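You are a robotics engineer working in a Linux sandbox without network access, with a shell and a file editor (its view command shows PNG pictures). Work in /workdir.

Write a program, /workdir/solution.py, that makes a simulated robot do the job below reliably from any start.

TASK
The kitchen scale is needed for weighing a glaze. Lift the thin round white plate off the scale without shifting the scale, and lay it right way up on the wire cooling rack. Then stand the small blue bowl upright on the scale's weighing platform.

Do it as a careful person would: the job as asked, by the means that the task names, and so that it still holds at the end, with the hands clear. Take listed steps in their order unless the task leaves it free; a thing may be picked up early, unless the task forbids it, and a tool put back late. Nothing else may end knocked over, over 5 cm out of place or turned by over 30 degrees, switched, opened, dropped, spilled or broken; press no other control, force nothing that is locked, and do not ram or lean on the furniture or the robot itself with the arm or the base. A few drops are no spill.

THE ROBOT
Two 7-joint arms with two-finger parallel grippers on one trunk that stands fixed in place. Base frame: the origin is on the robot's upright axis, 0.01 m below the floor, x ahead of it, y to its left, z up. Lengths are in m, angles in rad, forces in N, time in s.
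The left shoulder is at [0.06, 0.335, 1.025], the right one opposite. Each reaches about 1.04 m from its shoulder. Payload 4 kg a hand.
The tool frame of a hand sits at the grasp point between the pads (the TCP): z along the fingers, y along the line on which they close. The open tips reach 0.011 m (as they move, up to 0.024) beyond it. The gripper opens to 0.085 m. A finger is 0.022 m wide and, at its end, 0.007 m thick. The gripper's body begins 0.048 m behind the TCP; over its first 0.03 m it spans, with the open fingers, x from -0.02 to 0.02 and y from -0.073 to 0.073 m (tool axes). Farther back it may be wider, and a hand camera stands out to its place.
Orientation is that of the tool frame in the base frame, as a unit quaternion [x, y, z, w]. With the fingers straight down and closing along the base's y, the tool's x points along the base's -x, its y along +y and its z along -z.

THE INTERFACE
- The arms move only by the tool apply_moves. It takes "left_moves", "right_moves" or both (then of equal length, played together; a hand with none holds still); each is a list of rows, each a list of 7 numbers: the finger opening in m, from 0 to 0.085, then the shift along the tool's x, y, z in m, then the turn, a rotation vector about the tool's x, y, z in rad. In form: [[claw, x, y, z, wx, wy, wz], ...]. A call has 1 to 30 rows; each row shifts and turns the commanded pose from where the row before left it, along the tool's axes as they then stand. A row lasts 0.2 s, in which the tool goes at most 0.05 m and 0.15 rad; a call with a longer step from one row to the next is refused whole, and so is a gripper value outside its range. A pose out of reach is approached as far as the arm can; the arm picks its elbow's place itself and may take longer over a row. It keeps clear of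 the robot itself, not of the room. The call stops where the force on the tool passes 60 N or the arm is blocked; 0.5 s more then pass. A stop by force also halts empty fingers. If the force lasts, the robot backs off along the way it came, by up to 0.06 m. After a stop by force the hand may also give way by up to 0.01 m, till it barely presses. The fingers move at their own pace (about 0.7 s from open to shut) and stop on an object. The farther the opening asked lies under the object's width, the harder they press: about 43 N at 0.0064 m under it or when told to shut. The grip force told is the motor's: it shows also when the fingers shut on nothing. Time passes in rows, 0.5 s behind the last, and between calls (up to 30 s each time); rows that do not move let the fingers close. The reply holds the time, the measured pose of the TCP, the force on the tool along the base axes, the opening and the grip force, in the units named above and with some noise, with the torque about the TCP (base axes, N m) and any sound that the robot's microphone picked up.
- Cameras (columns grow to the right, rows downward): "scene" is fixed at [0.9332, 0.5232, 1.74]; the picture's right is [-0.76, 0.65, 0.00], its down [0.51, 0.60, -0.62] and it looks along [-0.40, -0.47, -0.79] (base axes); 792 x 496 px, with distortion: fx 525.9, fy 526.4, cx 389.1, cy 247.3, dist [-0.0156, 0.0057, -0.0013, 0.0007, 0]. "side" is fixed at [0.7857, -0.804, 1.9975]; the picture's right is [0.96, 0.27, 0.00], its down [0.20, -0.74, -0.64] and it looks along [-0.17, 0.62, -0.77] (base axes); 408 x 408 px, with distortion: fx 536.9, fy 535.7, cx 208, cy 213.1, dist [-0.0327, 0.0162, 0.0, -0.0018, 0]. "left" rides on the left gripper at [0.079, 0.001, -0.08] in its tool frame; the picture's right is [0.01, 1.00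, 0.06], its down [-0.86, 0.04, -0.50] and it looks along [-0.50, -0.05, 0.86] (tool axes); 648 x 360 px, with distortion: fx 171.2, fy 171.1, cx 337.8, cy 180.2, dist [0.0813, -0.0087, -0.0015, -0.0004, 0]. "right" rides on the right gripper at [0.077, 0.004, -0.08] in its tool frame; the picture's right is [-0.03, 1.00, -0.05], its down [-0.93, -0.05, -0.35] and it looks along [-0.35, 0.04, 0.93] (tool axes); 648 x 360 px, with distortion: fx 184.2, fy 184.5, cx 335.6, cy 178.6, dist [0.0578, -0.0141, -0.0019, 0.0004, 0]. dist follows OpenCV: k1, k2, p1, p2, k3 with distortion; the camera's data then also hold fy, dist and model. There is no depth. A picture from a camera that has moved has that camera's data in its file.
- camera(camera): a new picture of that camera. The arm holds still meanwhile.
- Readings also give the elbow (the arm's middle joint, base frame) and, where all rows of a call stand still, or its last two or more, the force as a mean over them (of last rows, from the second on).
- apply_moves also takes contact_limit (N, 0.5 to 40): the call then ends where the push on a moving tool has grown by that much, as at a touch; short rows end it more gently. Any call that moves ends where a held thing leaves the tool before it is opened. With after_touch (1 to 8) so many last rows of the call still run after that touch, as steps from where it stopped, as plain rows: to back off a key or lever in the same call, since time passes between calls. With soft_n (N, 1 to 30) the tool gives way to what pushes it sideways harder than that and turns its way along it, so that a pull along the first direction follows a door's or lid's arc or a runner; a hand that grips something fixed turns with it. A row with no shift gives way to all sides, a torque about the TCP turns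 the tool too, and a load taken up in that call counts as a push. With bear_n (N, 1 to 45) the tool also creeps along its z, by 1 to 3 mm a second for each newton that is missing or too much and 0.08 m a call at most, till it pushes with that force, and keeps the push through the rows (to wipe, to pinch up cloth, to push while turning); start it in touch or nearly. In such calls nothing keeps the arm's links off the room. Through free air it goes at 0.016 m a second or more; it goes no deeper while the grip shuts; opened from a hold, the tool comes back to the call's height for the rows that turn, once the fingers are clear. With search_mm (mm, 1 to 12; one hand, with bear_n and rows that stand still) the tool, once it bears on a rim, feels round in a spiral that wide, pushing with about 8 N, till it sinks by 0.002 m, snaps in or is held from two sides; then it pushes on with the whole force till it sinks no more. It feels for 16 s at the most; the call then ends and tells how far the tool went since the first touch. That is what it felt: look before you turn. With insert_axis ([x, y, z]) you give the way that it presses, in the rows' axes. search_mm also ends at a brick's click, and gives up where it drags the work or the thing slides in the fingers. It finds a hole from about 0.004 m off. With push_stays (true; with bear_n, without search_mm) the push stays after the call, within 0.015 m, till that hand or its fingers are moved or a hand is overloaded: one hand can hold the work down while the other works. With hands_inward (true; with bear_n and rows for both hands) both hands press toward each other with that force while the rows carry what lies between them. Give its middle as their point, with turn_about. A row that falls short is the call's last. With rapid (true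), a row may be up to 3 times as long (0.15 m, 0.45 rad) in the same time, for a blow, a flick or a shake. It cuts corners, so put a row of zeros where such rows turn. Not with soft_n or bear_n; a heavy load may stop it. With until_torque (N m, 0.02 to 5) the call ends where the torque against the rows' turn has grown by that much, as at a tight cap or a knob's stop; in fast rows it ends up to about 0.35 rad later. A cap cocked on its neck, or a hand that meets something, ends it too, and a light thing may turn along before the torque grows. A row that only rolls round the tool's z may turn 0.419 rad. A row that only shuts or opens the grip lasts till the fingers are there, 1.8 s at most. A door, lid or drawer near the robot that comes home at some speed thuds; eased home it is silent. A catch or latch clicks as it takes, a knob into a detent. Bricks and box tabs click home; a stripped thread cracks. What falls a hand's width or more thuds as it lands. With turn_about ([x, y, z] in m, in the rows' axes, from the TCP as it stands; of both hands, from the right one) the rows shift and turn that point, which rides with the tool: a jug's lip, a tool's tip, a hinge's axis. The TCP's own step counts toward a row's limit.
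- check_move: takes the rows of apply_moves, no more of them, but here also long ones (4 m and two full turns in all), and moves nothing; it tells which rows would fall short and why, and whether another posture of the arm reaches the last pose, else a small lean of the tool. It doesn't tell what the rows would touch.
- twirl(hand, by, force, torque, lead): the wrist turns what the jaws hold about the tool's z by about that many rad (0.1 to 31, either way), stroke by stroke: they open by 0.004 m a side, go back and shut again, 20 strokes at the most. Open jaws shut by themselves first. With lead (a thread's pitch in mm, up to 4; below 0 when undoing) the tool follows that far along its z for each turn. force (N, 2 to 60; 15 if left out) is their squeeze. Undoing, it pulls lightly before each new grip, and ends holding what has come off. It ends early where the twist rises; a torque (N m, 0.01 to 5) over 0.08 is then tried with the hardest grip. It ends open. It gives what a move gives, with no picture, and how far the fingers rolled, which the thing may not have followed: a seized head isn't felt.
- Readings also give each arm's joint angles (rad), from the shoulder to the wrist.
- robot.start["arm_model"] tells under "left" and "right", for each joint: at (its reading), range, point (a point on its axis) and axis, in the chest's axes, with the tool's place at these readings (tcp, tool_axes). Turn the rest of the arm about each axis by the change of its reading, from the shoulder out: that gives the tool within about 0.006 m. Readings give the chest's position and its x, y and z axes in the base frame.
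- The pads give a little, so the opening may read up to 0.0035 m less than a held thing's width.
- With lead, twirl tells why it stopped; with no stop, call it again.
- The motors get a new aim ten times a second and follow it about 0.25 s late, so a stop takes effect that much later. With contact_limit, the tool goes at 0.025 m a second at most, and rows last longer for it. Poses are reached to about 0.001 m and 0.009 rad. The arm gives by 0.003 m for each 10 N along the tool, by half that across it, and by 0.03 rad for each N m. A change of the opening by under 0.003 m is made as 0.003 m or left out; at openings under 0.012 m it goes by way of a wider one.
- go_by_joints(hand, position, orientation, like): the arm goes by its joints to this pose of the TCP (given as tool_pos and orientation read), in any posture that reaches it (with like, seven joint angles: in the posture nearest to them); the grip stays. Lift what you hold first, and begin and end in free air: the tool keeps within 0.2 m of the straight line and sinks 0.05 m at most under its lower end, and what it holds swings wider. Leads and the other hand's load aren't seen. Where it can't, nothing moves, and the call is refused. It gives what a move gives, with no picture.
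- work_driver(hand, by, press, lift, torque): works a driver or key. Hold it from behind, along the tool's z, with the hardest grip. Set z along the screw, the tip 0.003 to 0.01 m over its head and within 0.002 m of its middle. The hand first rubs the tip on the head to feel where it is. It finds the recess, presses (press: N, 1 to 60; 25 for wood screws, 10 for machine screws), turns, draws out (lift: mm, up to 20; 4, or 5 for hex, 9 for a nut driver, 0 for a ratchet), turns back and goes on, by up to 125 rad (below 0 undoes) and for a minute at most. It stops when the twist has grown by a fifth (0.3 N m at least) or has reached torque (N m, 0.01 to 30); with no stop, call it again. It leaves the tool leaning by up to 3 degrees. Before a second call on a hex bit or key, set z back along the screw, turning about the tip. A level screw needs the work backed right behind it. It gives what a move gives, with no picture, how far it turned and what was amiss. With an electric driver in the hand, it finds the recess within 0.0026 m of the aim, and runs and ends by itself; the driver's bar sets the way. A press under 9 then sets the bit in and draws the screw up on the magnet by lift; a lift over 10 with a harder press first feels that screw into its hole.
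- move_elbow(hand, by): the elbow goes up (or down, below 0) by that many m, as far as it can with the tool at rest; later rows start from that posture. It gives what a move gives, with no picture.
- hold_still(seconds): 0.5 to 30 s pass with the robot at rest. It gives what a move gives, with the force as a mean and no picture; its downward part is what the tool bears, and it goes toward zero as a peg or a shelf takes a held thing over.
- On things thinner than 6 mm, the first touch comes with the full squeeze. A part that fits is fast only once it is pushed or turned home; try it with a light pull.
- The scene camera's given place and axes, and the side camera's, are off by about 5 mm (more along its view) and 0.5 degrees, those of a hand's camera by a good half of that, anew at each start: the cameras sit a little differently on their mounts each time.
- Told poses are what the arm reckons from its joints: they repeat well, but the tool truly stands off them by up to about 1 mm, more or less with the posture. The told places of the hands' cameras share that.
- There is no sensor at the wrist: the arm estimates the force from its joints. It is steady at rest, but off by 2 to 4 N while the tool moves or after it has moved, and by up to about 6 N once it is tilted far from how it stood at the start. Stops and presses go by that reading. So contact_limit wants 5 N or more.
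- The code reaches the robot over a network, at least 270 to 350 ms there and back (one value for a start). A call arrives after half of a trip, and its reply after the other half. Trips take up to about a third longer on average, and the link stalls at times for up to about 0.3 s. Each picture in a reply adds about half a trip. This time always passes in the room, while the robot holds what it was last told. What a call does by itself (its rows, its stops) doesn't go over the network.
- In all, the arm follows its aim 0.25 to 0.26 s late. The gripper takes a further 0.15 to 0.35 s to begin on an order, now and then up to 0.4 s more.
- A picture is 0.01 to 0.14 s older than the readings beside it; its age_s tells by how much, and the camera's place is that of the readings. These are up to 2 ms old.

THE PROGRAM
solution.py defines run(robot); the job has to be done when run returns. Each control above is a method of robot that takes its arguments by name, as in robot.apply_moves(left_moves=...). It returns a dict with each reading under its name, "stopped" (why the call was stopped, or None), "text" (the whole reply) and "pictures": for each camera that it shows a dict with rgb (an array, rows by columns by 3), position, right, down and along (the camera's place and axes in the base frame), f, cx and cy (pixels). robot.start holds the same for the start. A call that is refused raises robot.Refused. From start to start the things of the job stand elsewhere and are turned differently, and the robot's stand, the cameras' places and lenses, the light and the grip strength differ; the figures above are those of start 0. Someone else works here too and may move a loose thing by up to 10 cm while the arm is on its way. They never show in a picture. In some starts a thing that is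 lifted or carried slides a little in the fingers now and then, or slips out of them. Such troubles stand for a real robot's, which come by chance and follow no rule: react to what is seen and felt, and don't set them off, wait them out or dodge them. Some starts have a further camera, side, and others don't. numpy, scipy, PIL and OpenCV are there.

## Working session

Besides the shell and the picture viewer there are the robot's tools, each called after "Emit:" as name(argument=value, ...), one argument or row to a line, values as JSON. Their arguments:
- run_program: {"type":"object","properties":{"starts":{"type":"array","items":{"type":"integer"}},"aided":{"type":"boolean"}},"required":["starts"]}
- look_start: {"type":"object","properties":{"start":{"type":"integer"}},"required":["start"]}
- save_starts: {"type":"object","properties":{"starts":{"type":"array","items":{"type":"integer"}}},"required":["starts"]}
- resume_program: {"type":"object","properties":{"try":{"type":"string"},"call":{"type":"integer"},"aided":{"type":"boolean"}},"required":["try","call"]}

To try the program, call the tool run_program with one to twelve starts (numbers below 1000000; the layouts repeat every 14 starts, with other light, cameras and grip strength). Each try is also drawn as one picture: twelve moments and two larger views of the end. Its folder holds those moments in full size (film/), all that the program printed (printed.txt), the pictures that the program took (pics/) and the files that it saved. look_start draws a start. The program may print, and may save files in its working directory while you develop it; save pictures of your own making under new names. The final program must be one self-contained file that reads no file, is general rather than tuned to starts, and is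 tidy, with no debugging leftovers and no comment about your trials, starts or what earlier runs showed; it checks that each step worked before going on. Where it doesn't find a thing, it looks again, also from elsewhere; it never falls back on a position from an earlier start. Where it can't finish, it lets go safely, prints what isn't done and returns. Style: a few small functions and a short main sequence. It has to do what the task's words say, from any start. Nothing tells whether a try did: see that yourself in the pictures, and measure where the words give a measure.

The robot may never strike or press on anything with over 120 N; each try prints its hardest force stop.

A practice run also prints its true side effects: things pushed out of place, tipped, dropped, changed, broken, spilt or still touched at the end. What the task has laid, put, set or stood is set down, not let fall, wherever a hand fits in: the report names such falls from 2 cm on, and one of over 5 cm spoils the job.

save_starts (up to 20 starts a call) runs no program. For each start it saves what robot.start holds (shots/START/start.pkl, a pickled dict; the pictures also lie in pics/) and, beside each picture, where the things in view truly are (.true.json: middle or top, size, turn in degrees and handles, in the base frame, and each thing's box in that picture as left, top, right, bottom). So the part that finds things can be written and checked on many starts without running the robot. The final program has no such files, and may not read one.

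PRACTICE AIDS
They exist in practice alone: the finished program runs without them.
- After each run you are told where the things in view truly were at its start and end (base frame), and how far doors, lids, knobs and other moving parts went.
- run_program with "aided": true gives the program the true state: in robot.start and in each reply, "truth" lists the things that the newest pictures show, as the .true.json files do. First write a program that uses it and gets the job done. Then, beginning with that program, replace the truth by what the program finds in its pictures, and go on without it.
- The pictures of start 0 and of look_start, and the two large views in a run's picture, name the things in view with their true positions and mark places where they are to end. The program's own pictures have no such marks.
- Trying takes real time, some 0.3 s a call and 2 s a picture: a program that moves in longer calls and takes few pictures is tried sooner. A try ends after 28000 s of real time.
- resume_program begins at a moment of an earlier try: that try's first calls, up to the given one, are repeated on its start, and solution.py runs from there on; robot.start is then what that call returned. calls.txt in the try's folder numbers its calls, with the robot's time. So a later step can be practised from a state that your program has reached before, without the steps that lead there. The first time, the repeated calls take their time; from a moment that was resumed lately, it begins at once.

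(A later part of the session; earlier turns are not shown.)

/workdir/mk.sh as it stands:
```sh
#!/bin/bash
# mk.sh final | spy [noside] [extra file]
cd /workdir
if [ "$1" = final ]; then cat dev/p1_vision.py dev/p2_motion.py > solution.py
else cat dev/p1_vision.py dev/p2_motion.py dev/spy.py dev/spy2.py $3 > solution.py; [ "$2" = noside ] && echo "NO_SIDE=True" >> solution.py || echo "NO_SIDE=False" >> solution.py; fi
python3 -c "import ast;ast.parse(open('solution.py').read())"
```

Emit:
run_program(
  starts=[100,101,102,103,104,105,106,107,108,109,110,111],
  aided=false,
)

```text
start 100: the program ran to its end; ended at 212 s after 132 calls; force stops 0; side effects: none; picture: runs/021_start100/film.png
truly, at the start (base frame, m): side plate middle [0.68, 0.015, 0.93], turned -175.0 degrees; cooling rack top [0.739, -0.25, 0.921], turned -163.0 degrees; small bowl middle [0.636, 0.375, 0.939], turned 102.0 degrees; kitchen scale pan top [0.68, 0.015, 0.92], turned -175.0 degrees; cooling rack middle [0.739, -0.25, 0.912], turned -163.0 degrees; kitchen scale tare button middle [0.615, 0.113, 0.921], slid to -0.0 (shut 0.0, open 0.002); kitchen scale middle [0.678, 0.033, 0.911], turned -175.0 degrees
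truly, at the end (base frame, m): side plate middle [0.734, -0.243, 0.931], turned 163.0 degrees; cooling rack top [0.739, -0.251, 0.921], turned -163.0 degrees; small bowl middle [0.68, 0.014, 0.957], turned 73.0 degrees; kitchen scale pan top [0.68, 0.015, 0.92], turned -175.0 degrees; kitchen scale tare button middle [0.615, 0.113, 0.921], slid to -0.0 (shut 0.0, open 0.002); cooling rack middle [0.739, -0.251, 0.912], turned -163.0 degrees; kitchen scale middle [0.678, 0.033, 0.911], turned -175.0 degrees; whisk middle [0.761, 0.301, 0.929], turned -124.0 degrees; measuring jug middle [0.904, 0.264, 0.975], turned -87.0 degrees
truly, parts that move: kitchen scale tare button slides from 0 (shut) to 2 (open) mm: -0 at the start, -0 to -0 on the way, -0 at the end
Done: the plate lies on the rack and the bowl stands on the scale.

start 101: the program ran to its end; ended at 210 s after 132 calls; force stops 0; side effects: none; picture: runs/021_start101/film.png
truly, at the start (base frame, m): side plate middle [0.763, 0.055, 0.938], turned 171.0 degrees; cooling rack top [0.755, -0.289, 0.928], turned 154.0 degrees; small bowl middle [0.583, 0.303, 0.946], turned 169.0 degrees; kitchen scale pan top [0.763, 0.055, 0.928], turned 171.0 degrees; cooling rack middle [0.755, -0.29, 0.919], turned 154.0 degrees; kitchen scale tare button middle [0.725, 0.166, 0.929], slid to -0.0 (shut 0.0, open 0.002); kitchen scale middle [0.766, 0.072, 0.919], turned 171.0 degrees
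truly, at the end (base frame, m): side plate middle [0.766, -0.289, 0.938], turned 146.0 degrees; cooling rack top [0.756, -0.29, 0.928], turned 154.0 degrees; small bowl middle [0.762, 0.053, 0.964], turned 148.0 degrees; kitchen scale pan top [0.763, 0.055, 0.928], turned 171.0 degrees; kitchen scale tare button middle [0.725, 0.166, 0.929], slid to -0.0 (shut 0.0, open 0.002); cooling rack middle [0.756, -0.29, 0.919], turned 154.0 degrees; kitchen scale middle [0.766, 0.072, 0.919], turned 171.0 degrees
truly, parts that move: kitchen scale tare button slides from 0 (shut) to 2 (open) mm: -0 at the start, -0 to -0 on the way, -0 at the end
Done: the plate lies on the rack and the bowl stands on the scale.

start 102: the program ran to its end; ended at 200 s after 132 calls; force stops 0; side effects: none; picture: runs/021_start102/film.png
truly, at the start (base frame, m): side plate middle [0.684, 0.082, 0.923], turned -170.0 degrees; cooling rack top [0.732, -0.216, 0.914], turned -2.0 degrees; small bowl middle [0.531, 0.475, 0.932], turned 16.0 degrees; kitchen scale pan top [0.684, 0.082, 0.913], turned -170.0 degrees; kitchen scale middle [0.681, 0.1, 0.904], turned -170.0 degrees; kitchen scale tare button middle [0.611, 0.174, 0.914], slid to -0.0 (shut 0.0, open 0.002); cooling rack middle [0.732, -0.216, 0.905], turned -2.0 degrees
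truly, at the end (base frame, m): side plate middle [0.728, -0.214, 0.923], turned 167.0 degrees; cooling rack top [0.732, -0.216, 0.913], turned -2.0 degrees; small bowl middle [0.686, 0.081, 0.95], turned -24.0 degrees; kitchen scale pan top [0.684, 0.082, 0.913], turned -170.0 degrees; kitchen scale tare button middle [0.611, 0.174, 0.914], slid to -0.0 (shut 0.0, open 0.002); cooling rack middle [0.732, -0.216, 0.904], turned -2.0 degrees; kitchen scale middle [0.681, 0.1, 0.904], turned -170.0 degrees; whisk middle [0.756, 0.419, 0.922], turned -68.0 degrees
truly, parts that move: kitchen scale tare button slides from 0 (shut) to 2 (open) mm: -0 at the start, -0 to -0 on the way, -0 at the end
Done: the plate lies on the rack and the bowl stands on the scale.

start 103: the program ran to its end; ended at 208 s after 132 calls; force stops 0; side effects: none; picture: runs/021_start103/film.png
truly, at the start (base frame, m): side plate middle [0.649, -0.013, 0.933], turned -177.0 degrees; cooling rack top [0.635, -0.333, 0.923], turned -15.0 degrees; small bowl middle [0.511, 0.435, 0.941], turned -129.0 degrees; kitchen scale pan top [0.649, -0.013, 0.923], turned -177.0 degrees; kitchen scale tare button middle [0.588, 0.088, 0.924], slid to -0.0 (shut 0.0, open 0.002); kitchen scale middle [0.648, 0.005, 0.914], turned -177.0 degrees; whisk middle [0.748, 0.268, 0.931], turned -143.0 degrees
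truly, at the end (base frame, m): side plate middle [0.648, -0.334, 0.933], turned 154.0 degrees; cooling rack top [0.635, -0.333, 0.923], turned -15.0 degrees; small bowl middle [0.651, -0.014, 0.959], turned -169.0 degrees; kitchen scale pan top [0.649, -0.013, 0.923], turned -177.0 degrees; kitchen scale tare button middle [0.588, 0.088, 0.924], slid to -0.0 (shut 0.0, open 0.002); cooling rack middle [0.635, -0.333, 0.914], turned -15.0 degrees; kitchen scale middle [0.648, 0.005, 0.914], turned -177.0 degrees; whisk middle [0.748, 0.268, 0.931], turned -143.0 degrees; measuring jug middle [0.89, 0.222, 0.977], turned -148.0 degrees
truly, parts that move: kitchen scale tare button slides from 0 (shut) to 2 (open) mm: -0 at the start, -0 to -0 on the way, -0 at the end
Done: the plate lies on the rack and the bowl stands on the scale.

start 104: the program ran to its end; ended at 212 s after 132 calls; force stops 0; side effects: none; picture: runs/021_start104/film.png
truly, at the start (base frame, m): side plate middle [0.632, 0.067, 0.923], turned -160.0 degrees; cooling rack top [0.722, -0.246, 0.914], turned -7.0 degrees; small bowl middle [0.456, 0.459, 0.932], turned 103.0 degrees; kitchen scale pan top [0.632, 0.067, 0.913], turned -160.0 degrees; kitchen scale tare button middle [0.545, 0.145, 0.914], slid to -0.0 (shut 0.0, open 0.002); cooling rack middle [0.722, -0.246, 0.905], turned -7.0 degrees; kitchen scale middle [0.626, 0.084, 0.904], turned -160.0 degrees; whisk middle [0.721, 0.37, 0.922], turned -82.0 degrees
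truly, at the end (base frame, m): side plate middle [0.719, -0.24, 0.923], turned 173.0 degrees; cooling rack top [0.722, -0.246, 0.913], turned -7.0 degrees; small bowl middle [0.632, 0.065, 0.95], turned 52.0 degrees; kitchen scale pan top [0.632, 0.067, 0.913], turned -160.0 degrees; kitchen scale tare button middle [0.545, 0.145, 0.914], slid to -0.0 (shut 0.0, open 0.002); kitchen scale middle [0.626, 0.084, 0.904], turned -160.0 degrees; cooling rack middle [0.722, -0.246, 0.904], turned -7.0 degrees; whisk middle [0.721, 0.37, 0.922], turned -82.0 degrees
truly, parts that move: kitchen scale tare button slides from 0 (shut) to 2 (open) mm: -0 at the start, -0 to -0 on the way, -0 at the end
Done: the plate lies on the rack and the bowl stands on the scale.

start 105: the program ran to its end; ended at 236 s after 144 calls; force stops 0; side effects: none; picture: runs/021_start105/film.png
truly, at the start (base frame, m): side plate middle [0.686, -0.017, 0.921], turned 176.0 degrees; cooling rack top [0.79, -0.317, 0.911], turned -171.0 degrees; small bowl middle [0.697, 0.356, 0.93], turned -60.0 degrees; kitchen scale pan top [0.686, -0.017, 0.911], turned 176.0 degrees; kitchen scale tare button middle [0.638, 0.09, 0.912], slid to -0.0 (shut 0.0, open 0.002); kitchen scale middle [0.687, 0.001, 0.902], turned 176.0 degrees
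truly, at the end (base frame, m): side plate middle [0.8, -0.302, 0.921], turned 155.0 degrees; cooling rack top [0.791, -0.318, 0.911], turned -171.0 degrees; small bowl middle [0.688, -0.019, 0.948], turned -99.0 degrees; kitchen scale pan top [0.686, -0.017, 0.911], turned 176.0 degrees; kitchen scale tare button middle [0.638, 0.09, 0.912], slid to -0.0 (shut 0.0, open 0.002); kitchen scale middle [0.687, 0.001, 0.902], turned 176.0 degrees; cooling rack middle [0.791, -0.318, 0.902], turned -171.0 degrees; whisk middle [0.798, 0.287, 0.92], turned -104.0 degrees
truly, parts that move: kitchen scale tare button slides from 0 (shut) to 2 (open) mm: -0 at the start, -0 to -0 on the way, -0 at the end
Done: the plate lies on the rack and the bowl stands on the scale.

start 106: the program ran to its end; ended at 199 s after 132 calls; force stops 0; side effects: none; picture: runs/021_start106/film.png
truly, at the start (base frame, m): side plate middle [0.696, -0.014, 0.918], turned 170.0 degrees; cooling rack top [0.746, -0.328, 0.908], turned 2.0 degrees; small bowl middle [0.696, 0.305, 0.927], turned -142.0 degrees; kitchen scale pan top [0.696, -0.014, 0.908], turned 170.0 degrees; kitchen scale tare button middle [0.661, 0.098, 0.909], slid to -0.0 (shut 0.0, open 0.002); cooling rack middle [0.746, -0.328, 0.899], turned 2.0 degrees; kitchen scale middle [0.7, 0.004, 0.899], turned 170.0 degrees
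truly, at the end (base frame, m): side plate middle [0.746, -0.323, 0.918], turned 143.0 degrees; cooling rack top [0.746, -0.328, 0.908], turned 2.0 degrees; small bowl middle [0.697, -0.015, 0.945], turned -167.0 degrees; kitchen scale pan top [0.696, -0.014, 0.908], turned 170.0 degrees; kitchen scale tare button middle [0.661, 0.098, 0.909], slid to -0.0 (shut 0.0, open 0.002); kitchen scale middle [0.7, 0.004, 0.899], turned 170.0 degrees; cooling rack middle [0.746, -0.328, 0.899], turned 2.0 degrees; whisk middle [0.828, 0.265, 0.917], turned -130.0 degrees
truly, parts that move: kitchen scale tare button slides from 0 (shut) to 2 (open) mm: -0 at the start, -0 to -0 on the way, -0 at the end
Done: the plate lies on the rack and the bowl stands on the scale.

start 107: the program ran to its end; ended at 212 s after 137 calls; force stops 0; side effects: none; picture: runs/021_start107/film.png
truly, at the start (base frame, m): side plate middle [0.649, -0.132, 0.932], turned 166.0 degrees; cooling rack top [0.585, -0.357, 0.922], turned 173.0 degrees; small bowl middle [0.679, 0.297, 0.941], turned -115.0 degrees; kitchen scale pan top [0.649, -0.132, 0.922], turned 166.0 degrees; cooling rack middle [0.585, -0.357, 0.913], turned 173.0 degrees; kitchen scale tare button middle [0.622, -0.017, 0.923], slid to -0.0 (shut 0.0, open 0.002); kitchen scale middle [0.654, -0.114, 0.913], turned 166.0 degrees
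truly, at the end (base frame, m): side plate middle [0.587, -0.353, 0.932], turned 133.0 degrees; cooling rack top [0.585, -0.357, 0.922], turned 173.0 degrees; small bowl middle [0.652, -0.134, 0.959], turned -153.0 degrees; kitchen scale pan top [0.649, -0.132, 0.922], turned 166.0 degrees; cooling rack middle [0.585, -0.357, 0.913], turned 173.0 degrees; kitchen scale tare button middle [0.622, -0.017, 0.923], slid to -0.0 (shut 0.0, open 0.002); kitchen scale middle [0.654, -0.114, 0.913], turned 166.0 degrees; measuring jug middle [0.885, 0.042, 0.977], turned -60.0 degrees; whisk middle [0.793, 0.16, 0.931], turned -119.0 degrees
truly, parts that move: kitchen scale tare button slides from 0 (shut) to 2 (open) mm: -0 at the start, -0 to -0 on the way, -0 at the end
Done: the plate lies on the rack and the bowl stands on the scale.

start 108: the program ran to its end; ended at 216 s after 139 calls; force stops 0; side effects: none; picture: runs/021_start108/film.png
truly, at the start (base frame, m): side plate middle [0.789, -0.024, 0.919], turned 175.0 degrees; cooling rack top [0.744, -0.316, 0.909], turned -178.0 degrees; small bowl middle [0.66, 0.28, 0.928], turned 104.0 degrees; kitchen scale pan top [0.789, -0.024, 0.909], turned 175.0 degrees
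truly, at the end (base frame, m): side plate middle [0.76, -0.302, 0.919], turned 162.0 degrees; cooling rack top [0.744, -0.316, 0.909], turned -178.0 degrees; small bowl middle [0.788, -0.026, 0.946], turned 79.0 degrees; kitchen scale pan top [0.789, -0.024, 0.909], turned 175.0 degrees; kitchen scale tare button middle [0.744, 0.085, 0.91], slid to -0.0 (shut 0.0, open 0.002); cooling rack middle [0.744, -0.316, 0.9], turned -178.0 degrees; kitchen scale middle [0.791, -0.006, 0.9], turned 175.0 degrees; whisk middle [0.887, 0.262, 0.918], turned -80.0 degrees
truly, parts that move: kitchen scale tare button slides from 0 (shut) to 2 (open) mm: -0 at the start, -0 to -0 on the way, -0 at the end
Done: the plate lies on the rack and the bowl stands on the scale.

start 109: the program ran to its end; ended at 207 s after 139 calls; force stops 0; side effects: none; picture: runs/021_start109/film.png
truly, at the start (base frame, m): side plate middle [0.696, -0.056, 0.92], turned 174.0 degrees; cooling rack top [0.635, -0.282, 0.91], turned 173.0 degrees; small bowl middle [0.644, 0.159, 0.928], turned -180.0 degrees; kitchen scale pan top [0.696, -0.056, 0.91], turned 174.0 degrees; cooling rack middle [0.635, -0.282, 0.901], turned 173.0 degrees; kitchen scale tare button middle [0.653, 0.054, 0.911], slid to -0.0 (shut 0.0, open 0.002); kitchen scale middle [0.698, -0.038, 0.901], turned 174.0 degrees
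truly, at the end (base frame, m): side plate middle [0.655, -0.281, 0.92], turned 155.0 degrees; cooling rack top [0.635, -0.282, 0.91], turned 173.0 degrees; small bowl middle [0.698, -0.057, 0.946], turned 164.0 degrees; kitchen scale pan top [0.696, -0.056, 0.91], turned 174.0 degrees; cooling rack middle [0.635, -0.282, 0.901], turned 173.0 degrees; kitchen scale tare button middle [0.653, 0.054, 0.911], slid to -0.0 (shut 0.0, open 0.002); kitchen scale middle [0.698, -0.038, 0.901], turned 174.0 degrees; whisk middle [0.827, 0.24, 0.918], turned -82.0 degrees
truly, parts that move: kitchen scale tare button slides from 0 (shut) to 2 (open) mm: -0 at the start, -0 to -0 on the way, -0 at the end
Done: the plate lies on the rack and the bowl stands on the scale.

start 110: the program ran to its end; ended at 210 s after 137 calls; force stops 0; side effects: none; picture: runs/021_start110/film.png
truly, at the start (base frame, m): side plate middle [0.685, 0.088, 0.931], turned -160.0 degrees; cooling rack top [0.743, -0.262, 0.921], turned -2.0 degrees; small bowl middle [0.518, 0.342, 0.94], turned 22.0 degrees; kitchen scale pan top [0.685, 0.088, 0.921], turned -160.0 degrees; kitchen scale tare button middle [0.598, 0.167, 0.922], slid to -0.0 (shut 0.0, open 0.002); cooling rack middle [0.743, -0.262, 0.912], turned -2.0 degrees; kitchen scale middle [0.679, 0.105, 0.912], turned -160.0 degrees
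truly, at the end (base frame, m): side plate middle [0.74, -0.253, 0.931], turned 171.0 degrees; cooling rack top [0.743, -0.262, 0.921], turned -2.0 degrees; small bowl middle [0.687, 0.087, 0.958], turned 16.0 degrees; kitchen scale pan top [0.685, 0.088, 0.921], turned -160.0 degrees; kitchen scale tare button middle [0.598, 0.167, 0.922], slid to -0.0 (shut 0.0, open 0.002); kitchen scale middle [0.679, 0.105, 0.912], turned -160.0 degrees; cooling rack middle [0.743, -0.262, 0.912], turned -2.0 degrees; whisk middle [0.816, 0.387, 0.93], turned -92.0 degrees
truly, parts that move: kitchen scale tare button slides from 0 (shut) to 2 (open) mm: -0 at the start, -0 to -0 on the way, -0 at the end
Done: the plate lies on the rack and the bowl stands on the scale.

start 111: the program ran to its end; ended at 209 s after 132 calls; force stops 0; side effects: none; picture: runs/021_start111/film.png
truly, at the start (base frame, m): side plate middle [0.699, -0.008, 0.931], turned -171.0 degrees; cooling rack top [0.693, -0.324, 0.922], turned -156.0 degrees; small bowl middle [0.556, 0.316, 0.94], turned 39.0 degrees; kitchen scale pan top [0.699, -0.008, 0.921], turned -171.0 degrees; cooling rack middle [0.693, -0.324, 0.913], turned -156.0 degrees; kitchen scale tare button middle [0.629, 0.086, 0.922], slid to -0.0 (shut 0.0, open 0.002); kitchen scale middle [0.696, 0.009, 0.912], turned -171.0 degrees
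truly, at the end (base frame, m): side plate middle [0.7, -0.314, 0.932], turned 163.0 degrees; cooling rack top [0.693, -0.324, 0.922], turned -156.0 degrees; small bowl middle [0.7, -0.008, 0.958], turned 14.0 degrees; kitchen scale pan top [0.699, -0.008, 0.921], turned -171.0 degrees; kitchen scale tare button middle [0.629, 0.086, 0.922], slid to -0.0 (shut 0.0, open 0.002); cooling rack middle [0.693, -0.324, 0.913], turned -156.0 degrees; kitchen scale middle [0.696, 0.009, 0.912], turned -171.0 degrees; whisk middle [0.778, 0.279, 0.93], turned -128.0 degrees; measuring jug middle [0.915, 0.225, 0.976], turned -41.0 degrees
truly, parts that move: kitchen scale tare button slides from 0 (shut) to 2 (open) mm: -0 at the start, -0 to -0 on the way, -0 at the end
Done: the plate lies on the rack and the bowl stands on the scale.
```

View /workdir/runs/021_start105/film.png

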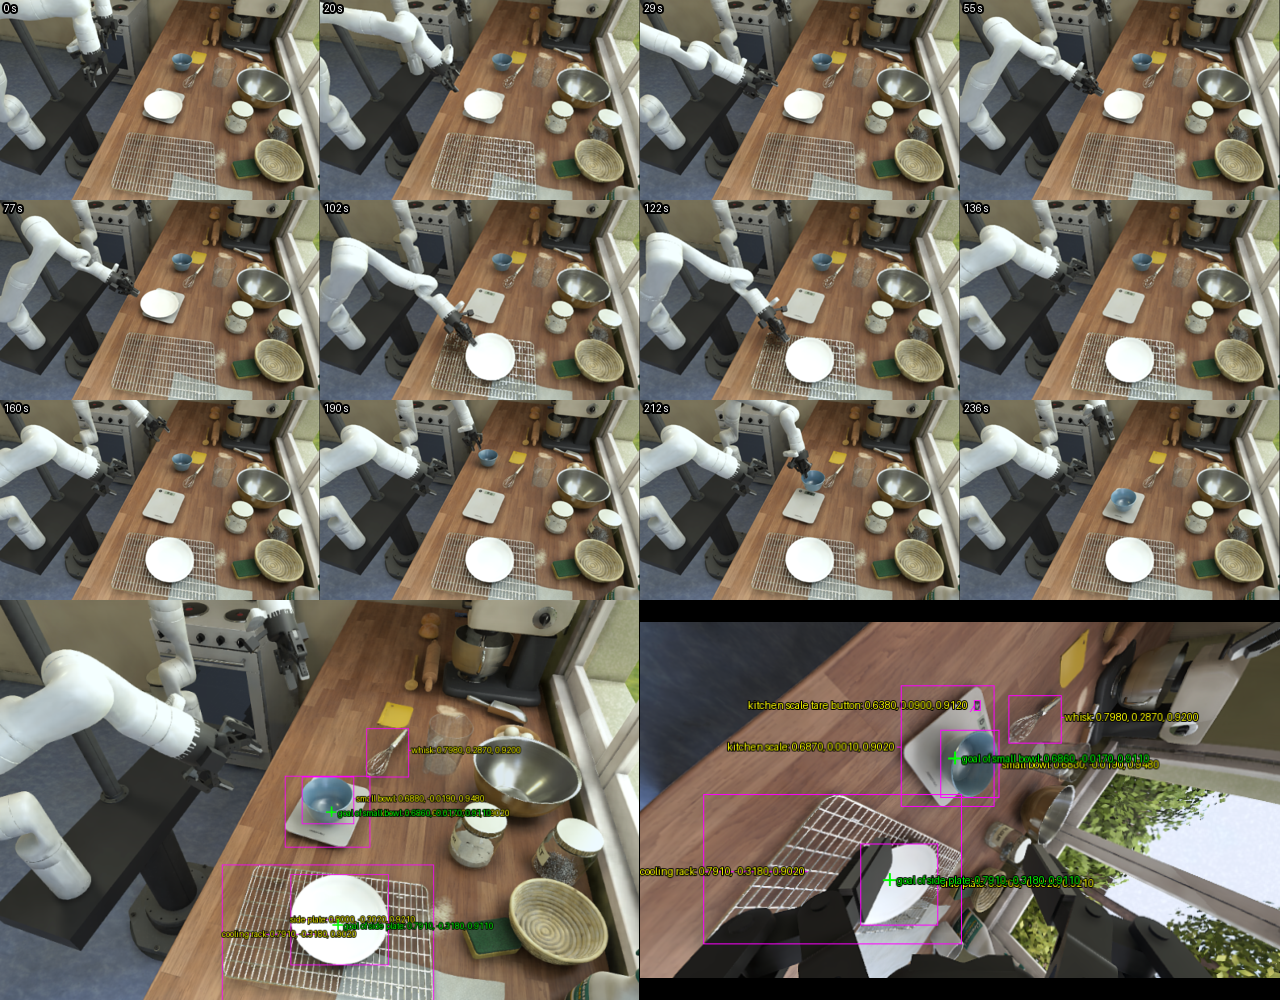

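```bash
cd /workdir && cp solution.py dev/solution_021.py; ls runs/021_start105 runs/021_start105/film; for d in runs/021_*; do echo $d $(ls $d/pics | grep -c side) $(wc -l < $d/printed.txt); done
```

```text
runs/021_start105:
calls.txt
film
film.png
pics
printed.txt
solution.py

runs/021_start105/film:
00_0s.png
01_20s.png
02_29s.png
03_55s.png
04_77s.png
05_102s.png
06_122s.png
07_136s.png
08_160s.png
09_190s.png
10_212s.png
11_236s.png
runs/021_start100 38 1
runs/021_start101 38 1
runs/021_start102 38 1
runs/021_start103 38 1
runs/021_start104 38 1
runs/021_start105 42 1
runs/021_start106 38 1
runs/021_start107 40 1
runs/021_start108 40 1
runs/021_start109 40 1
runs/021_start110 40 1
runs/021_start111 38 1
```

```bash
cd /workdir && cmp solution.py runs/021_start105/solution.py && echo same
```

```text
same
```

Emit:
run_program(
  starts=[1120,2241,3362,4483,5604,6725,7846,8967,10088,11209,12330,13451],
  aided=false,
)

```text
start 1120: the program ran to its end; ended at 219 s after 139 calls; force stops 0; side effects: none; picture: runs/022_start1120/film.png
truly, at the start (base frame, m): side plate middle [0.653, 0.036, 0.938], turned 166.0 degrees; cooling rack top [0.664, -0.246, 0.928], turned -178.0 degrees; small bowl middle [0.606, 0.316, 0.946], turned -50.0 degrees; kitchen scale pan top [0.653, 0.036, 0.928], turned 166.0 degrees; kitchen scale tare button middle [0.626, 0.15, 0.929], slid to -0.0 (shut 0.0, open 0.002); cooling rack middle [0.664, -0.246, 0.919], turned -178.0 degrees; kitchen scale middle [0.658, 0.053, 0.919], turned 166.0 degrees
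truly, at the end (base frame, m): side plate middle [0.668, -0.245, 0.938], turned 143.0 degrees; cooling rack top [0.664, -0.246, 0.928], turned -178.0 degrees; small bowl middle [0.655, 0.034, 0.964], turned -73.0 degrees; kitchen scale pan top [0.653, 0.036, 0.928], turned 166.0 degrees; kitchen scale tare button middle [0.626, 0.15, 0.929], slid to -0.0 (shut 0.0, open 0.002); cooling rack middle [0.664, -0.246, 0.919], turned -178.0 degrees; kitchen scale middle [0.658, 0.053, 0.919], turned 166.0 degrees
truly, parts that move: kitchen scale tare button slides from 0 (shut) to 2 (open) mm: -0 at the start, -0 to -0 on the way, -0 at the end
Done: the plate lies on the rack and the bowl stands on the scale.

start 2241: the program ran to its end; ended at 218 s after 137 calls; force stops 0; side effects: none; picture: runs/022_start2241/film.png
truly, at the start (base frame, m): side plate middle [0.726, 0.025, 0.919], turned -169.0 degrees; cooling rack top [0.675, -0.315, 0.909], turned -40.0 degrees; small bowl middle [0.61, 0.307, 0.928], turned 170.0 degrees; kitchen scale pan top [0.726, 0.025, 0.909], turned -169.0 degrees; cooling rack middle [0.675, -0.315, 0.9], turned -40.0 degrees; kitchen scale tare button middle [0.652, 0.116, 0.91], slid to -0.0 (shut 0.0, open 0.002); kitchen scale middle [0.723, 0.043, 0.9], turned -169.0 degrees
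truly, at the end (base frame, m): side plate middle [0.676, -0.311, 0.919], turned 164.0 degrees; cooling rack top [0.675, -0.316, 0.909], turned -40.0 degrees; small bowl middle [0.726, 0.023, 0.946], turned 140.0 degrees; kitchen scale pan top [0.726, 0.025, 0.909], turned -169.0 degrees; kitchen scale tare button middle [0.652, 0.116, 0.91], slid to -0.0 (shut 0.0, open 0.002); cooling rack middle [0.675, -0.316, 0.9], turned -40.0 degrees; kitchen scale middle [0.723, 0.043, 0.9], turned -169.0 degrees; whisk middle [0.864, 0.29, 0.918], turned -140.0 degrees
truly, parts that move: kitchen scale tare button slides from 0 (shut) to 2 (open) mm: -0 at the start, -0 to -0 on the way, -0 at the end
Done: the plate lies on the rack and the bowl stands on the scale.

start 3362: the program ran to its end; ended at 219 s after 134 calls; force stops 0; side effects: none; picture: runs/022_start3362/film.png
truly, at the start (base frame, m): side plate middle [0.68, 0.015, 0.93], turned -175.0 degrees; cooling rack top [0.739, -0.25, 0.921], turned -163.0 degrees; small bowl middle [0.636, 0.375, 0.939], turned 102.0 degrees; kitchen scale pan top [0.68, 0.015, 0.92], turned -175.0 degrees; kitchen scale middle [0.678, 0.033, 0.911], turned -175.0 degrees; kitchen scale tare button middle [0.615, 0.113, 0.921], slid to -0.0 (shut 0.0, open 0.002); cooling rack middle [0.739, -0.25, 0.912], turned -163.0 degrees
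truly, at the end (base frame, m): side plate middle [0.742, -0.248, 0.931], turned 162.0 degrees; cooling rack top [0.739, -0.251, 0.921], turned -163.0 degrees; small bowl middle [0.687, 0.015, 0.957], turned 71.0 degrees; kitchen scale pan top [0.68, 0.015, 0.92], turned -175.0 degrees; kitchen scale tare button middle [0.615, 0.113, 0.921], slid to -0.0 (shut 0.0, open 0.002); cooling rack middle [0.739, -0.251, 0.912], turned -163.0 degrees; kitchen scale middle [0.678, 0.033, 0.911], turned -175.0 degrees; whisk middle [0.761, 0.301, 0.929], turned -124.0 degrees; measuring jug middle [0.904, 0.264, 0.975], turned -87.0 degrees
truly, parts that move: kitchen scale tare button slides from 0 (shut) to 2 (open) mm: -0 at the start, -0 to -0 on the way, -0 at the end
Done: the plate lies on the rack and the bowl stands on the scale.

start 4483: the program ran to its end; ended at 207 s after 132 calls; force stops 0; side effects: none; picture: runs/022_start4483/film.png
truly, at the start (base frame, m): side plate middle [0.763, 0.055, 0.938], turned 171.0 degrees; cooling rack top [0.756, -0.289, 0.928], turned 154.0 degrees; small bowl middle [0.583, 0.303, 0.946], turned 169.0 degrees; kitchen scale pan top [0.763, 0.055, 0.928], turned 171.0 degrees
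truly, at the end (base frame, m): side plate middle [0.758, -0.285, 0.938], turned 146.0 degrees; cooling rack top [0.756, -0.289, 0.928], turned 154.0 degrees; small bowl middle [0.763, 0.055, 0.964], turned 147.0 degrees; kitchen scale pan top [0.763, 0.055, 0.928], turned 171.0 degrees; kitchen scale tare button middle [0.725, 0.166, 0.929], slid to -0.0 (shut 0.0, open 0.002); cooling rack middle [0.756, -0.289, 0.919], turned 154.0 degrees; kitchen scale middle [0.766, 0.073, 0.919], turned 171.0 degrees
truly, parts that move: kitchen scale tare button slides from 0 (shut) to 2 (open) mm: -0 at the start, -0 to -0 on the way, -0 at the end
Done: the plate lies on the rack and the bowl stands on the scale.

start 5604: the program ran to its end; ended at 198 s after 132 calls; force stops 0; side effects: none; picture: runs/022_start5604/film.png
truly, at the start (base frame, m): side plate middle [0.684, 0.082, 0.923], turned -170.0 degrees; cooling rack top [0.732, -0.216, 0.914], turned -2.0 degrees; small bowl middle [0.531, 0.475, 0.932], turned 16.0 degrees; kitchen scale pan top [0.684, 0.082, 0.913], turned -170.0 degrees; kitchen scale tare button middle [0.611, 0.174, 0.914], slid to -0.0 (shut 0.0, open 0.002); cooling rack middle [0.732, -0.216, 0.905], turned -2.0 degrees; kitchen scale middle [0.681, 0.1, 0.904], turned -170.0 degrees
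truly, at the end (base frame, m): side plate middle [0.733, -0.209, 0.923], turned 167.0 degrees; cooling rack top [0.732, -0.216, 0.913], turned -2.0 degrees; small bowl middle [0.686, 0.08, 0.95], turned -22.0 degrees; kitchen scale pan top [0.684, 0.082, 0.913], turned -170.0 degrees; kitchen scale tare button middle [0.611, 0.174, 0.914], slid to -0.0 (shut 0.0, open 0.002); cooling rack middle [0.732, -0.216, 0.904], turned -2.0 degrees; kitchen scale middle [0.681, 0.1, 0.904], turned -170.0 degrees; whisk middle [0.756, 0.419, 0.922], turned -68.0 degrees
truly, parts that move: kitchen scale tare button slides from 0 (shut) to 2 (open) mm: -0 at the start, -0 to -0 on the way, -0 at the end
Done: the plate lies on the rack and the bowl stands on the scale.

start 6725: the program ran to its end; ended at 221 s after 132 calls; force stops 0; side effects: none; picture: runs/022_start6725/film.png
truly, at the start (base frame, m): side plate middle [0.649, -0.013, 0.933], turned -177.0 degrees; cooling rack top [0.635, -0.333, 0.923], turned -15.0 degrees; small bowl middle [0.511, 0.435, 0.941], turned -129.0 degrees; kitchen scale pan top [0.649, -0.013, 0.923], turned -177.0 degrees; kitchen scale tare button middle [0.588, 0.088, 0.924], slid to -0.0 (shut 0.0, open 0.002); kitchen scale middle [0.648, 0.005, 0.914], turned -177.0 degrees; whisk middle [0.748, 0.268, 0.931], turned -143.0 degrees
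truly, at the end (base frame, m): side plate middle [0.632, -0.328, 0.933], turned 153.0 degrees; cooling rack top [0.635, -0.333, 0.923], turned -15.0 degrees; small bowl middle [0.648, -0.012, 0.959], turned -171.0 degrees; kitchen scale pan top [0.649, -0.013, 0.923], turned -177.0 degrees; kitchen scale tare button middle [0.588, 0.088, 0.924], slid to -0.0 (shut 0.0, open 0.002); cooling rack middle [0.635, -0.333, 0.914], turned -15.0 degrees; kitchen scale middle [0.648, 0.005, 0.914], turned -177.0 degrees; whisk middle [0.748, 0.268, 0.931], turned -143.0 degrees; measuring jug middle [0.89, 0.222, 0.977], turned -148.0 degrees
truly, parts that move: kitchen scale tare button slides from 0 (shut) to 2 (open) mm: -0 at the start, -0 to -0 on the way, -0 at the end
Done: the plate lies on the rack and the bowl stands on the scale.

start 7846: the program ran to its end; ended at 215 s after 132 calls; force stops 0; side effects: none; picture: runs/022_start7846/film.png
truly, at the start (base frame, m): side plate middle [0.632, 0.067, 0.923], turned -160.0 degrees; cooling rack top [0.722, -0.246, 0.914], turned -7.0 degrees; small bowl middle [0.456, 0.459, 0.932], turned 103.0 degrees; kitchen scale pan top [0.632, 0.067, 0.913], turned -160.0 degrees; kitchen scale middle [0.626, 0.084, 0.904], turned -160.0 degrees; kitchen scale tare button middle [0.545, 0.145, 0.914], slid to -0.0 (shut 0.0, open 0.002); cooling rack middle [0.722, -0.246, 0.905], turned -7.0 degrees
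truly, at the end (base frame, m): side plate middle [0.718, -0.236, 0.923], turned 172.0 degrees; cooling rack top [0.722, -0.246, 0.913], turned -7.0 degrees; small bowl middle [0.634, 0.067, 0.95], turned 59.0 degrees; kitchen scale pan top [0.632, 0.067, 0.913], turned -160.0 degrees; kitchen scale tare button middle [0.545, 0.145, 0.914], slid to -0.0 (shut 0.0, open 0.002); kitchen scale middle [0.626, 0.084, 0.904], turned -160.0 degrees; cooling rack middle [0.722, -0.246, 0.904], turned -7.0 degrees; whisk middle [0.721, 0.37, 0.922], turned -82.0 degrees
truly, parts that move: kitchen scale tare button slides from 0 (shut) to 2 (open) mm: -0 at the start, -0 to -0 on the way, -0 at the end
Done: the plate lies on the rack and the bowl stands on the scale.

start 8967: the program ran to its end; ended at 223 s after 132 calls; force stops 0; side effects: none; picture: runs/022_start8967/film.png
truly, at the start (base frame, m): side plate middle [0.686, -0.017, 0.921], turned 176.0 degrees; cooling rack top [0.79, -0.317, 0.911], turned -171.0 degrees; small bowl middle [0.697, 0.356, 0.93], turned -60.0 degrees; kitchen scale pan top [0.686, -0.017, 0.911], turned 176.0 degrees; kitchen scale tare button middle [0.638, 0.09, 0.912], slid to -0.0 (shut 0.0, open 0.002); kitchen scale middle [0.687, 0.001, 0.902], turned 176.0 degrees; cooling rack middle [0.79, -0.317, 0.902], turned -171.0 degrees
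truly, at the end (base frame, m): side plate middle [0.797, -0.304, 0.921], turned 149.0 degrees; cooling rack top [0.79, -0.317, 0.911], turned -171.0 degrees; small bowl middle [0.688, -0.019, 0.948], turned -92.0 degrees; kitchen scale pan top [0.686, -0.017, 0.911], turned 176.0 degrees; kitchen scale tare button middle [0.638, 0.09, 0.912], slid to -0.0 (shut 0.0, open 0.002); kitchen scale middle [0.687, 0.001, 0.902], turned 176.0 degrees; cooling rack middle [0.79, -0.317, 0.902], turned -171.0 degrees; whisk middle [0.798, 0.287, 0.92], turned -104.0 degrees
truly, parts that move: kitchen scale tare button slides from 0 (shut) to 2 (open) mm: -0 at the start, -0 to -0 on the way, -0 at the end
Done: the plate lies on the rack and the bowl stands on the scale.

start 10088: the program ran to its end; ended at 220 s after 132 calls; force stops 0; side effects: none; picture: runs/022_start10088/film.png
truly, at the start (base frame, m): side plate middle [0.696, -0.014, 0.918], turned 170.0 degrees; cooling rack top [0.746, -0.328, 0.908], turned 2.0 degrees; small bowl middle [0.696, 0.305, 0.927], turned -142.0 degrees; kitchen scale pan top [0.696, -0.014, 0.908], turned 170.0 degrees; kitchen scale tare button middle [0.661, 0.098, 0.909], slid to -0.0 (shut 0.0, open 0.002); cooling rack middle [0.746, -0.328, 0.899], turned 2.0 degrees
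truly, at the end (base frame, m): side plate middle [0.735, -0.32, 0.918], turned 142.0 degrees; cooling rack top [0.747, -0.328, 0.908], turned 2.0 degrees; small bowl middle [0.697, -0.013, 0.945], turned -164.0 degrees; kitchen scale pan top [0.696, -0.014, 0.908], turned 170.0 degrees; kitchen scale tare button middle [0.661, 0.098, 0.909], slid to -0.0 (shut 0.0, open 0.002); kitchen scale middle [0.7, 0.004, 0.899], turned 170.0 degrees; cooling rack middle [0.747, -0.328, 0.899], turned 2.0 degrees; whisk middle [0.828, 0.265, 0.917], turned -130.0 degrees
truly, parts that move: kitchen scale tare button slides from 0 (shut) to 2 (open) mm: -0 at the start, -0 to -0 on the way, -0 at the end
Done: the plate lies on the rack and the bowl stands on the scale.

start 11209: the program ran to its end; ended at 210 s after 132 calls; force stops 0; side effects: none; picture: runs/022_start11209/film.png
truly, at the start (base frame, m): side plate middle [0.649, -0.132, 0.932], turned 166.0 degrees; cooling rack top [0.585, -0.357, 0.922], turned 173.0 degrees; small bowl middle [0.679, 0.297, 0.941], turned -115.0 degrees; kitchen scale pan top [0.649, -0.132, 0.922], turned 166.0 degrees; kitchen scale tare button middle [0.622, -0.017, 0.923], slid to -0.0 (shut 0.0, open 0.002); cooling rack middle [0.585, -0.357, 0.913], turned 173.0 degrees; kitchen scale middle [0.654, -0.114, 0.913], turned 166.0 degrees; whisk middle [0.793, 0.16, 0.931], turned -119.0 degrees
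truly, at the end (base frame, m): side plate middle [0.601, -0.348, 0.932], turned 143.0 degrees; cooling rack top [0.585, -0.357, 0.922], turned 173.0 degrees; small bowl middle [0.648, -0.133, 0.959], turned -144.0 degrees; kitchen scale pan top [0.649, -0.132, 0.922], turned 166.0 degrees; cooling rack middle [0.585, -0.357, 0.913], turned 173.0 degrees; kitchen scale tare button middle [0.622, -0.017, 0.923], slid to -0.0 (shut 0.0, open 0.002); kitchen scale middle [0.654, -0.114, 0.913], turned 166.0 degrees; measuring jug middle [0.885, 0.042, 0.977], turned -60.0 degrees; whisk middle [0.793, 0.16, 0.931], turned -119.0 degrees
truly, parts that move: kitchen scale tare button slides from 0 (shut) to 2 (open) mm: -0 at the start, -0 to -0 on the way, -0 at the end
Done: the plate lies on the rack and the bowl stands on the scale.

start 12330: the program ran to its end; ended at 211 s after 132 calls; force stops 0; side effects: none; picture: runs/022_start12330/film.png
truly, at the start (base frame, m): side plate middle [0.789, -0.024, 0.919], turned 175.0 degrees; cooling rack top [0.744, -0.316, 0.909], turned -178.0 degrees; small bowl middle [0.66, 0.28, 0.928], turned 104.0 degrees; kitchen scale pan top [0.789, -0.024, 0.909], turned 175.0 degrees
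truly, at the end (base frame, m): side plate middle [0.758, -0.3, 0.919], turned 161.0 degrees; cooling rack top [0.744, -0.316, 0.909], turned -178.0 degrees; small bowl middle [0.793, -0.023, 0.946], turned 80.0 degrees; kitchen scale pan top [0.789, -0.024, 0.909], turned 175.0 degrees; kitchen scale tare button middle [0.744, 0.085, 0.91], slid to -0.0 (shut 0.0, open 0.002); cooling rack middle [0.744, -0.316, 0.9], turned -178.0 degrees; kitchen scale middle [0.791, -0.006, 0.9], turned 175.0 degrees; whisk middle [0.887, 0.262, 0.918], turned -80.0 degrees
truly, parts that move: kitchen scale tare button slides from 0 (shut) to 2 (open) mm: -0 at the start, -0 to -0 on the way, -0 at the end
Done: the plate lies on the rack and the bowl stands on the scale.

start 13451: the program ran to its end; ended at 212 s after 132 calls; force stops 0; side effects: none; picture: runs/022_start13451/film.png
truly, at the start (base frame, m): side plate middle [0.696, -0.056, 0.92], turned 174.0 degrees; cooling rack top [0.635, -0.282, 0.91], turned 173.0 degrees; small bowl middle [0.644, 0.159, 0.928], turned -180.0 degrees; kitchen scale pan top [0.696, -0.056, 0.91], turned 174.0 degrees; kitchen scale tare button middle [0.653, 0.054, 0.911], slid to -0.0 (shut 0.0, open 0.002); kitchen scale middle [0.698, -0.038, 0.901], turned 174.0 degrees; cooling rack middle [0.635, -0.282, 0.901], turned 173.0 degrees
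truly, at the end (base frame, m): side plate middle [0.648, -0.282, 0.92], turned 152.0 degrees; cooling rack top [0.635, -0.282, 0.91], turned 173.0 degrees; small bowl middle [0.697, -0.056, 0.946], turned 163.0 degrees; kitchen scale pan top [0.696, -0.056, 0.91], turned 174.0 degrees; cooling rack middle [0.635, -0.282, 0.901], turned 173.0 degrees; kitchen scale tare button middle [0.653, 0.054, 0.911], slid to -0.0 (shut 0.0, open 0.002); kitchen scale middle [0.698, -0.038, 0.901], turned 174.0 degrees; whisk middle [0.827, 0.24, 0.918], turned -82.0 degrees
truly, parts that move: kitchen scale tare button slides from 0 (shut) to 2 (open) mm: -0 at the start, -0 to -0 on the way, -0 at the end
Done: the plate lies on the rack and the bowl stands on the scale.
```

```bash
cd /workdir; cat > dev/ends.py <<'E'
import glob,cv2,sys,numpy as np
T=[]
for d in sorted(glob.glob(f'runs/{sys.argv[1]}_*')):
    im=cv2.imread(sorted(glob.glob(d+'/pics/*_scene.png'))[-1]); im=cv2.resize(im,(400,250),interpolation=cv2.INTER_AREA)
    cv2.putText(im,d.split('start')[1]+(' side' if glob.glob(d+'/pics/*side.png') else ' NO side'),(4,16),0,0.55,(0,255,255),2); T.append(im)
cv2.imwrite('dbg/ends.png',np.vstack([np.hstack(T[i:i+4]) for i in range(0,len(T),4)]))
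E
python3 dev/ends.py '02[12]'; ./mk.sh spy noside
```

```text
(no output)
```

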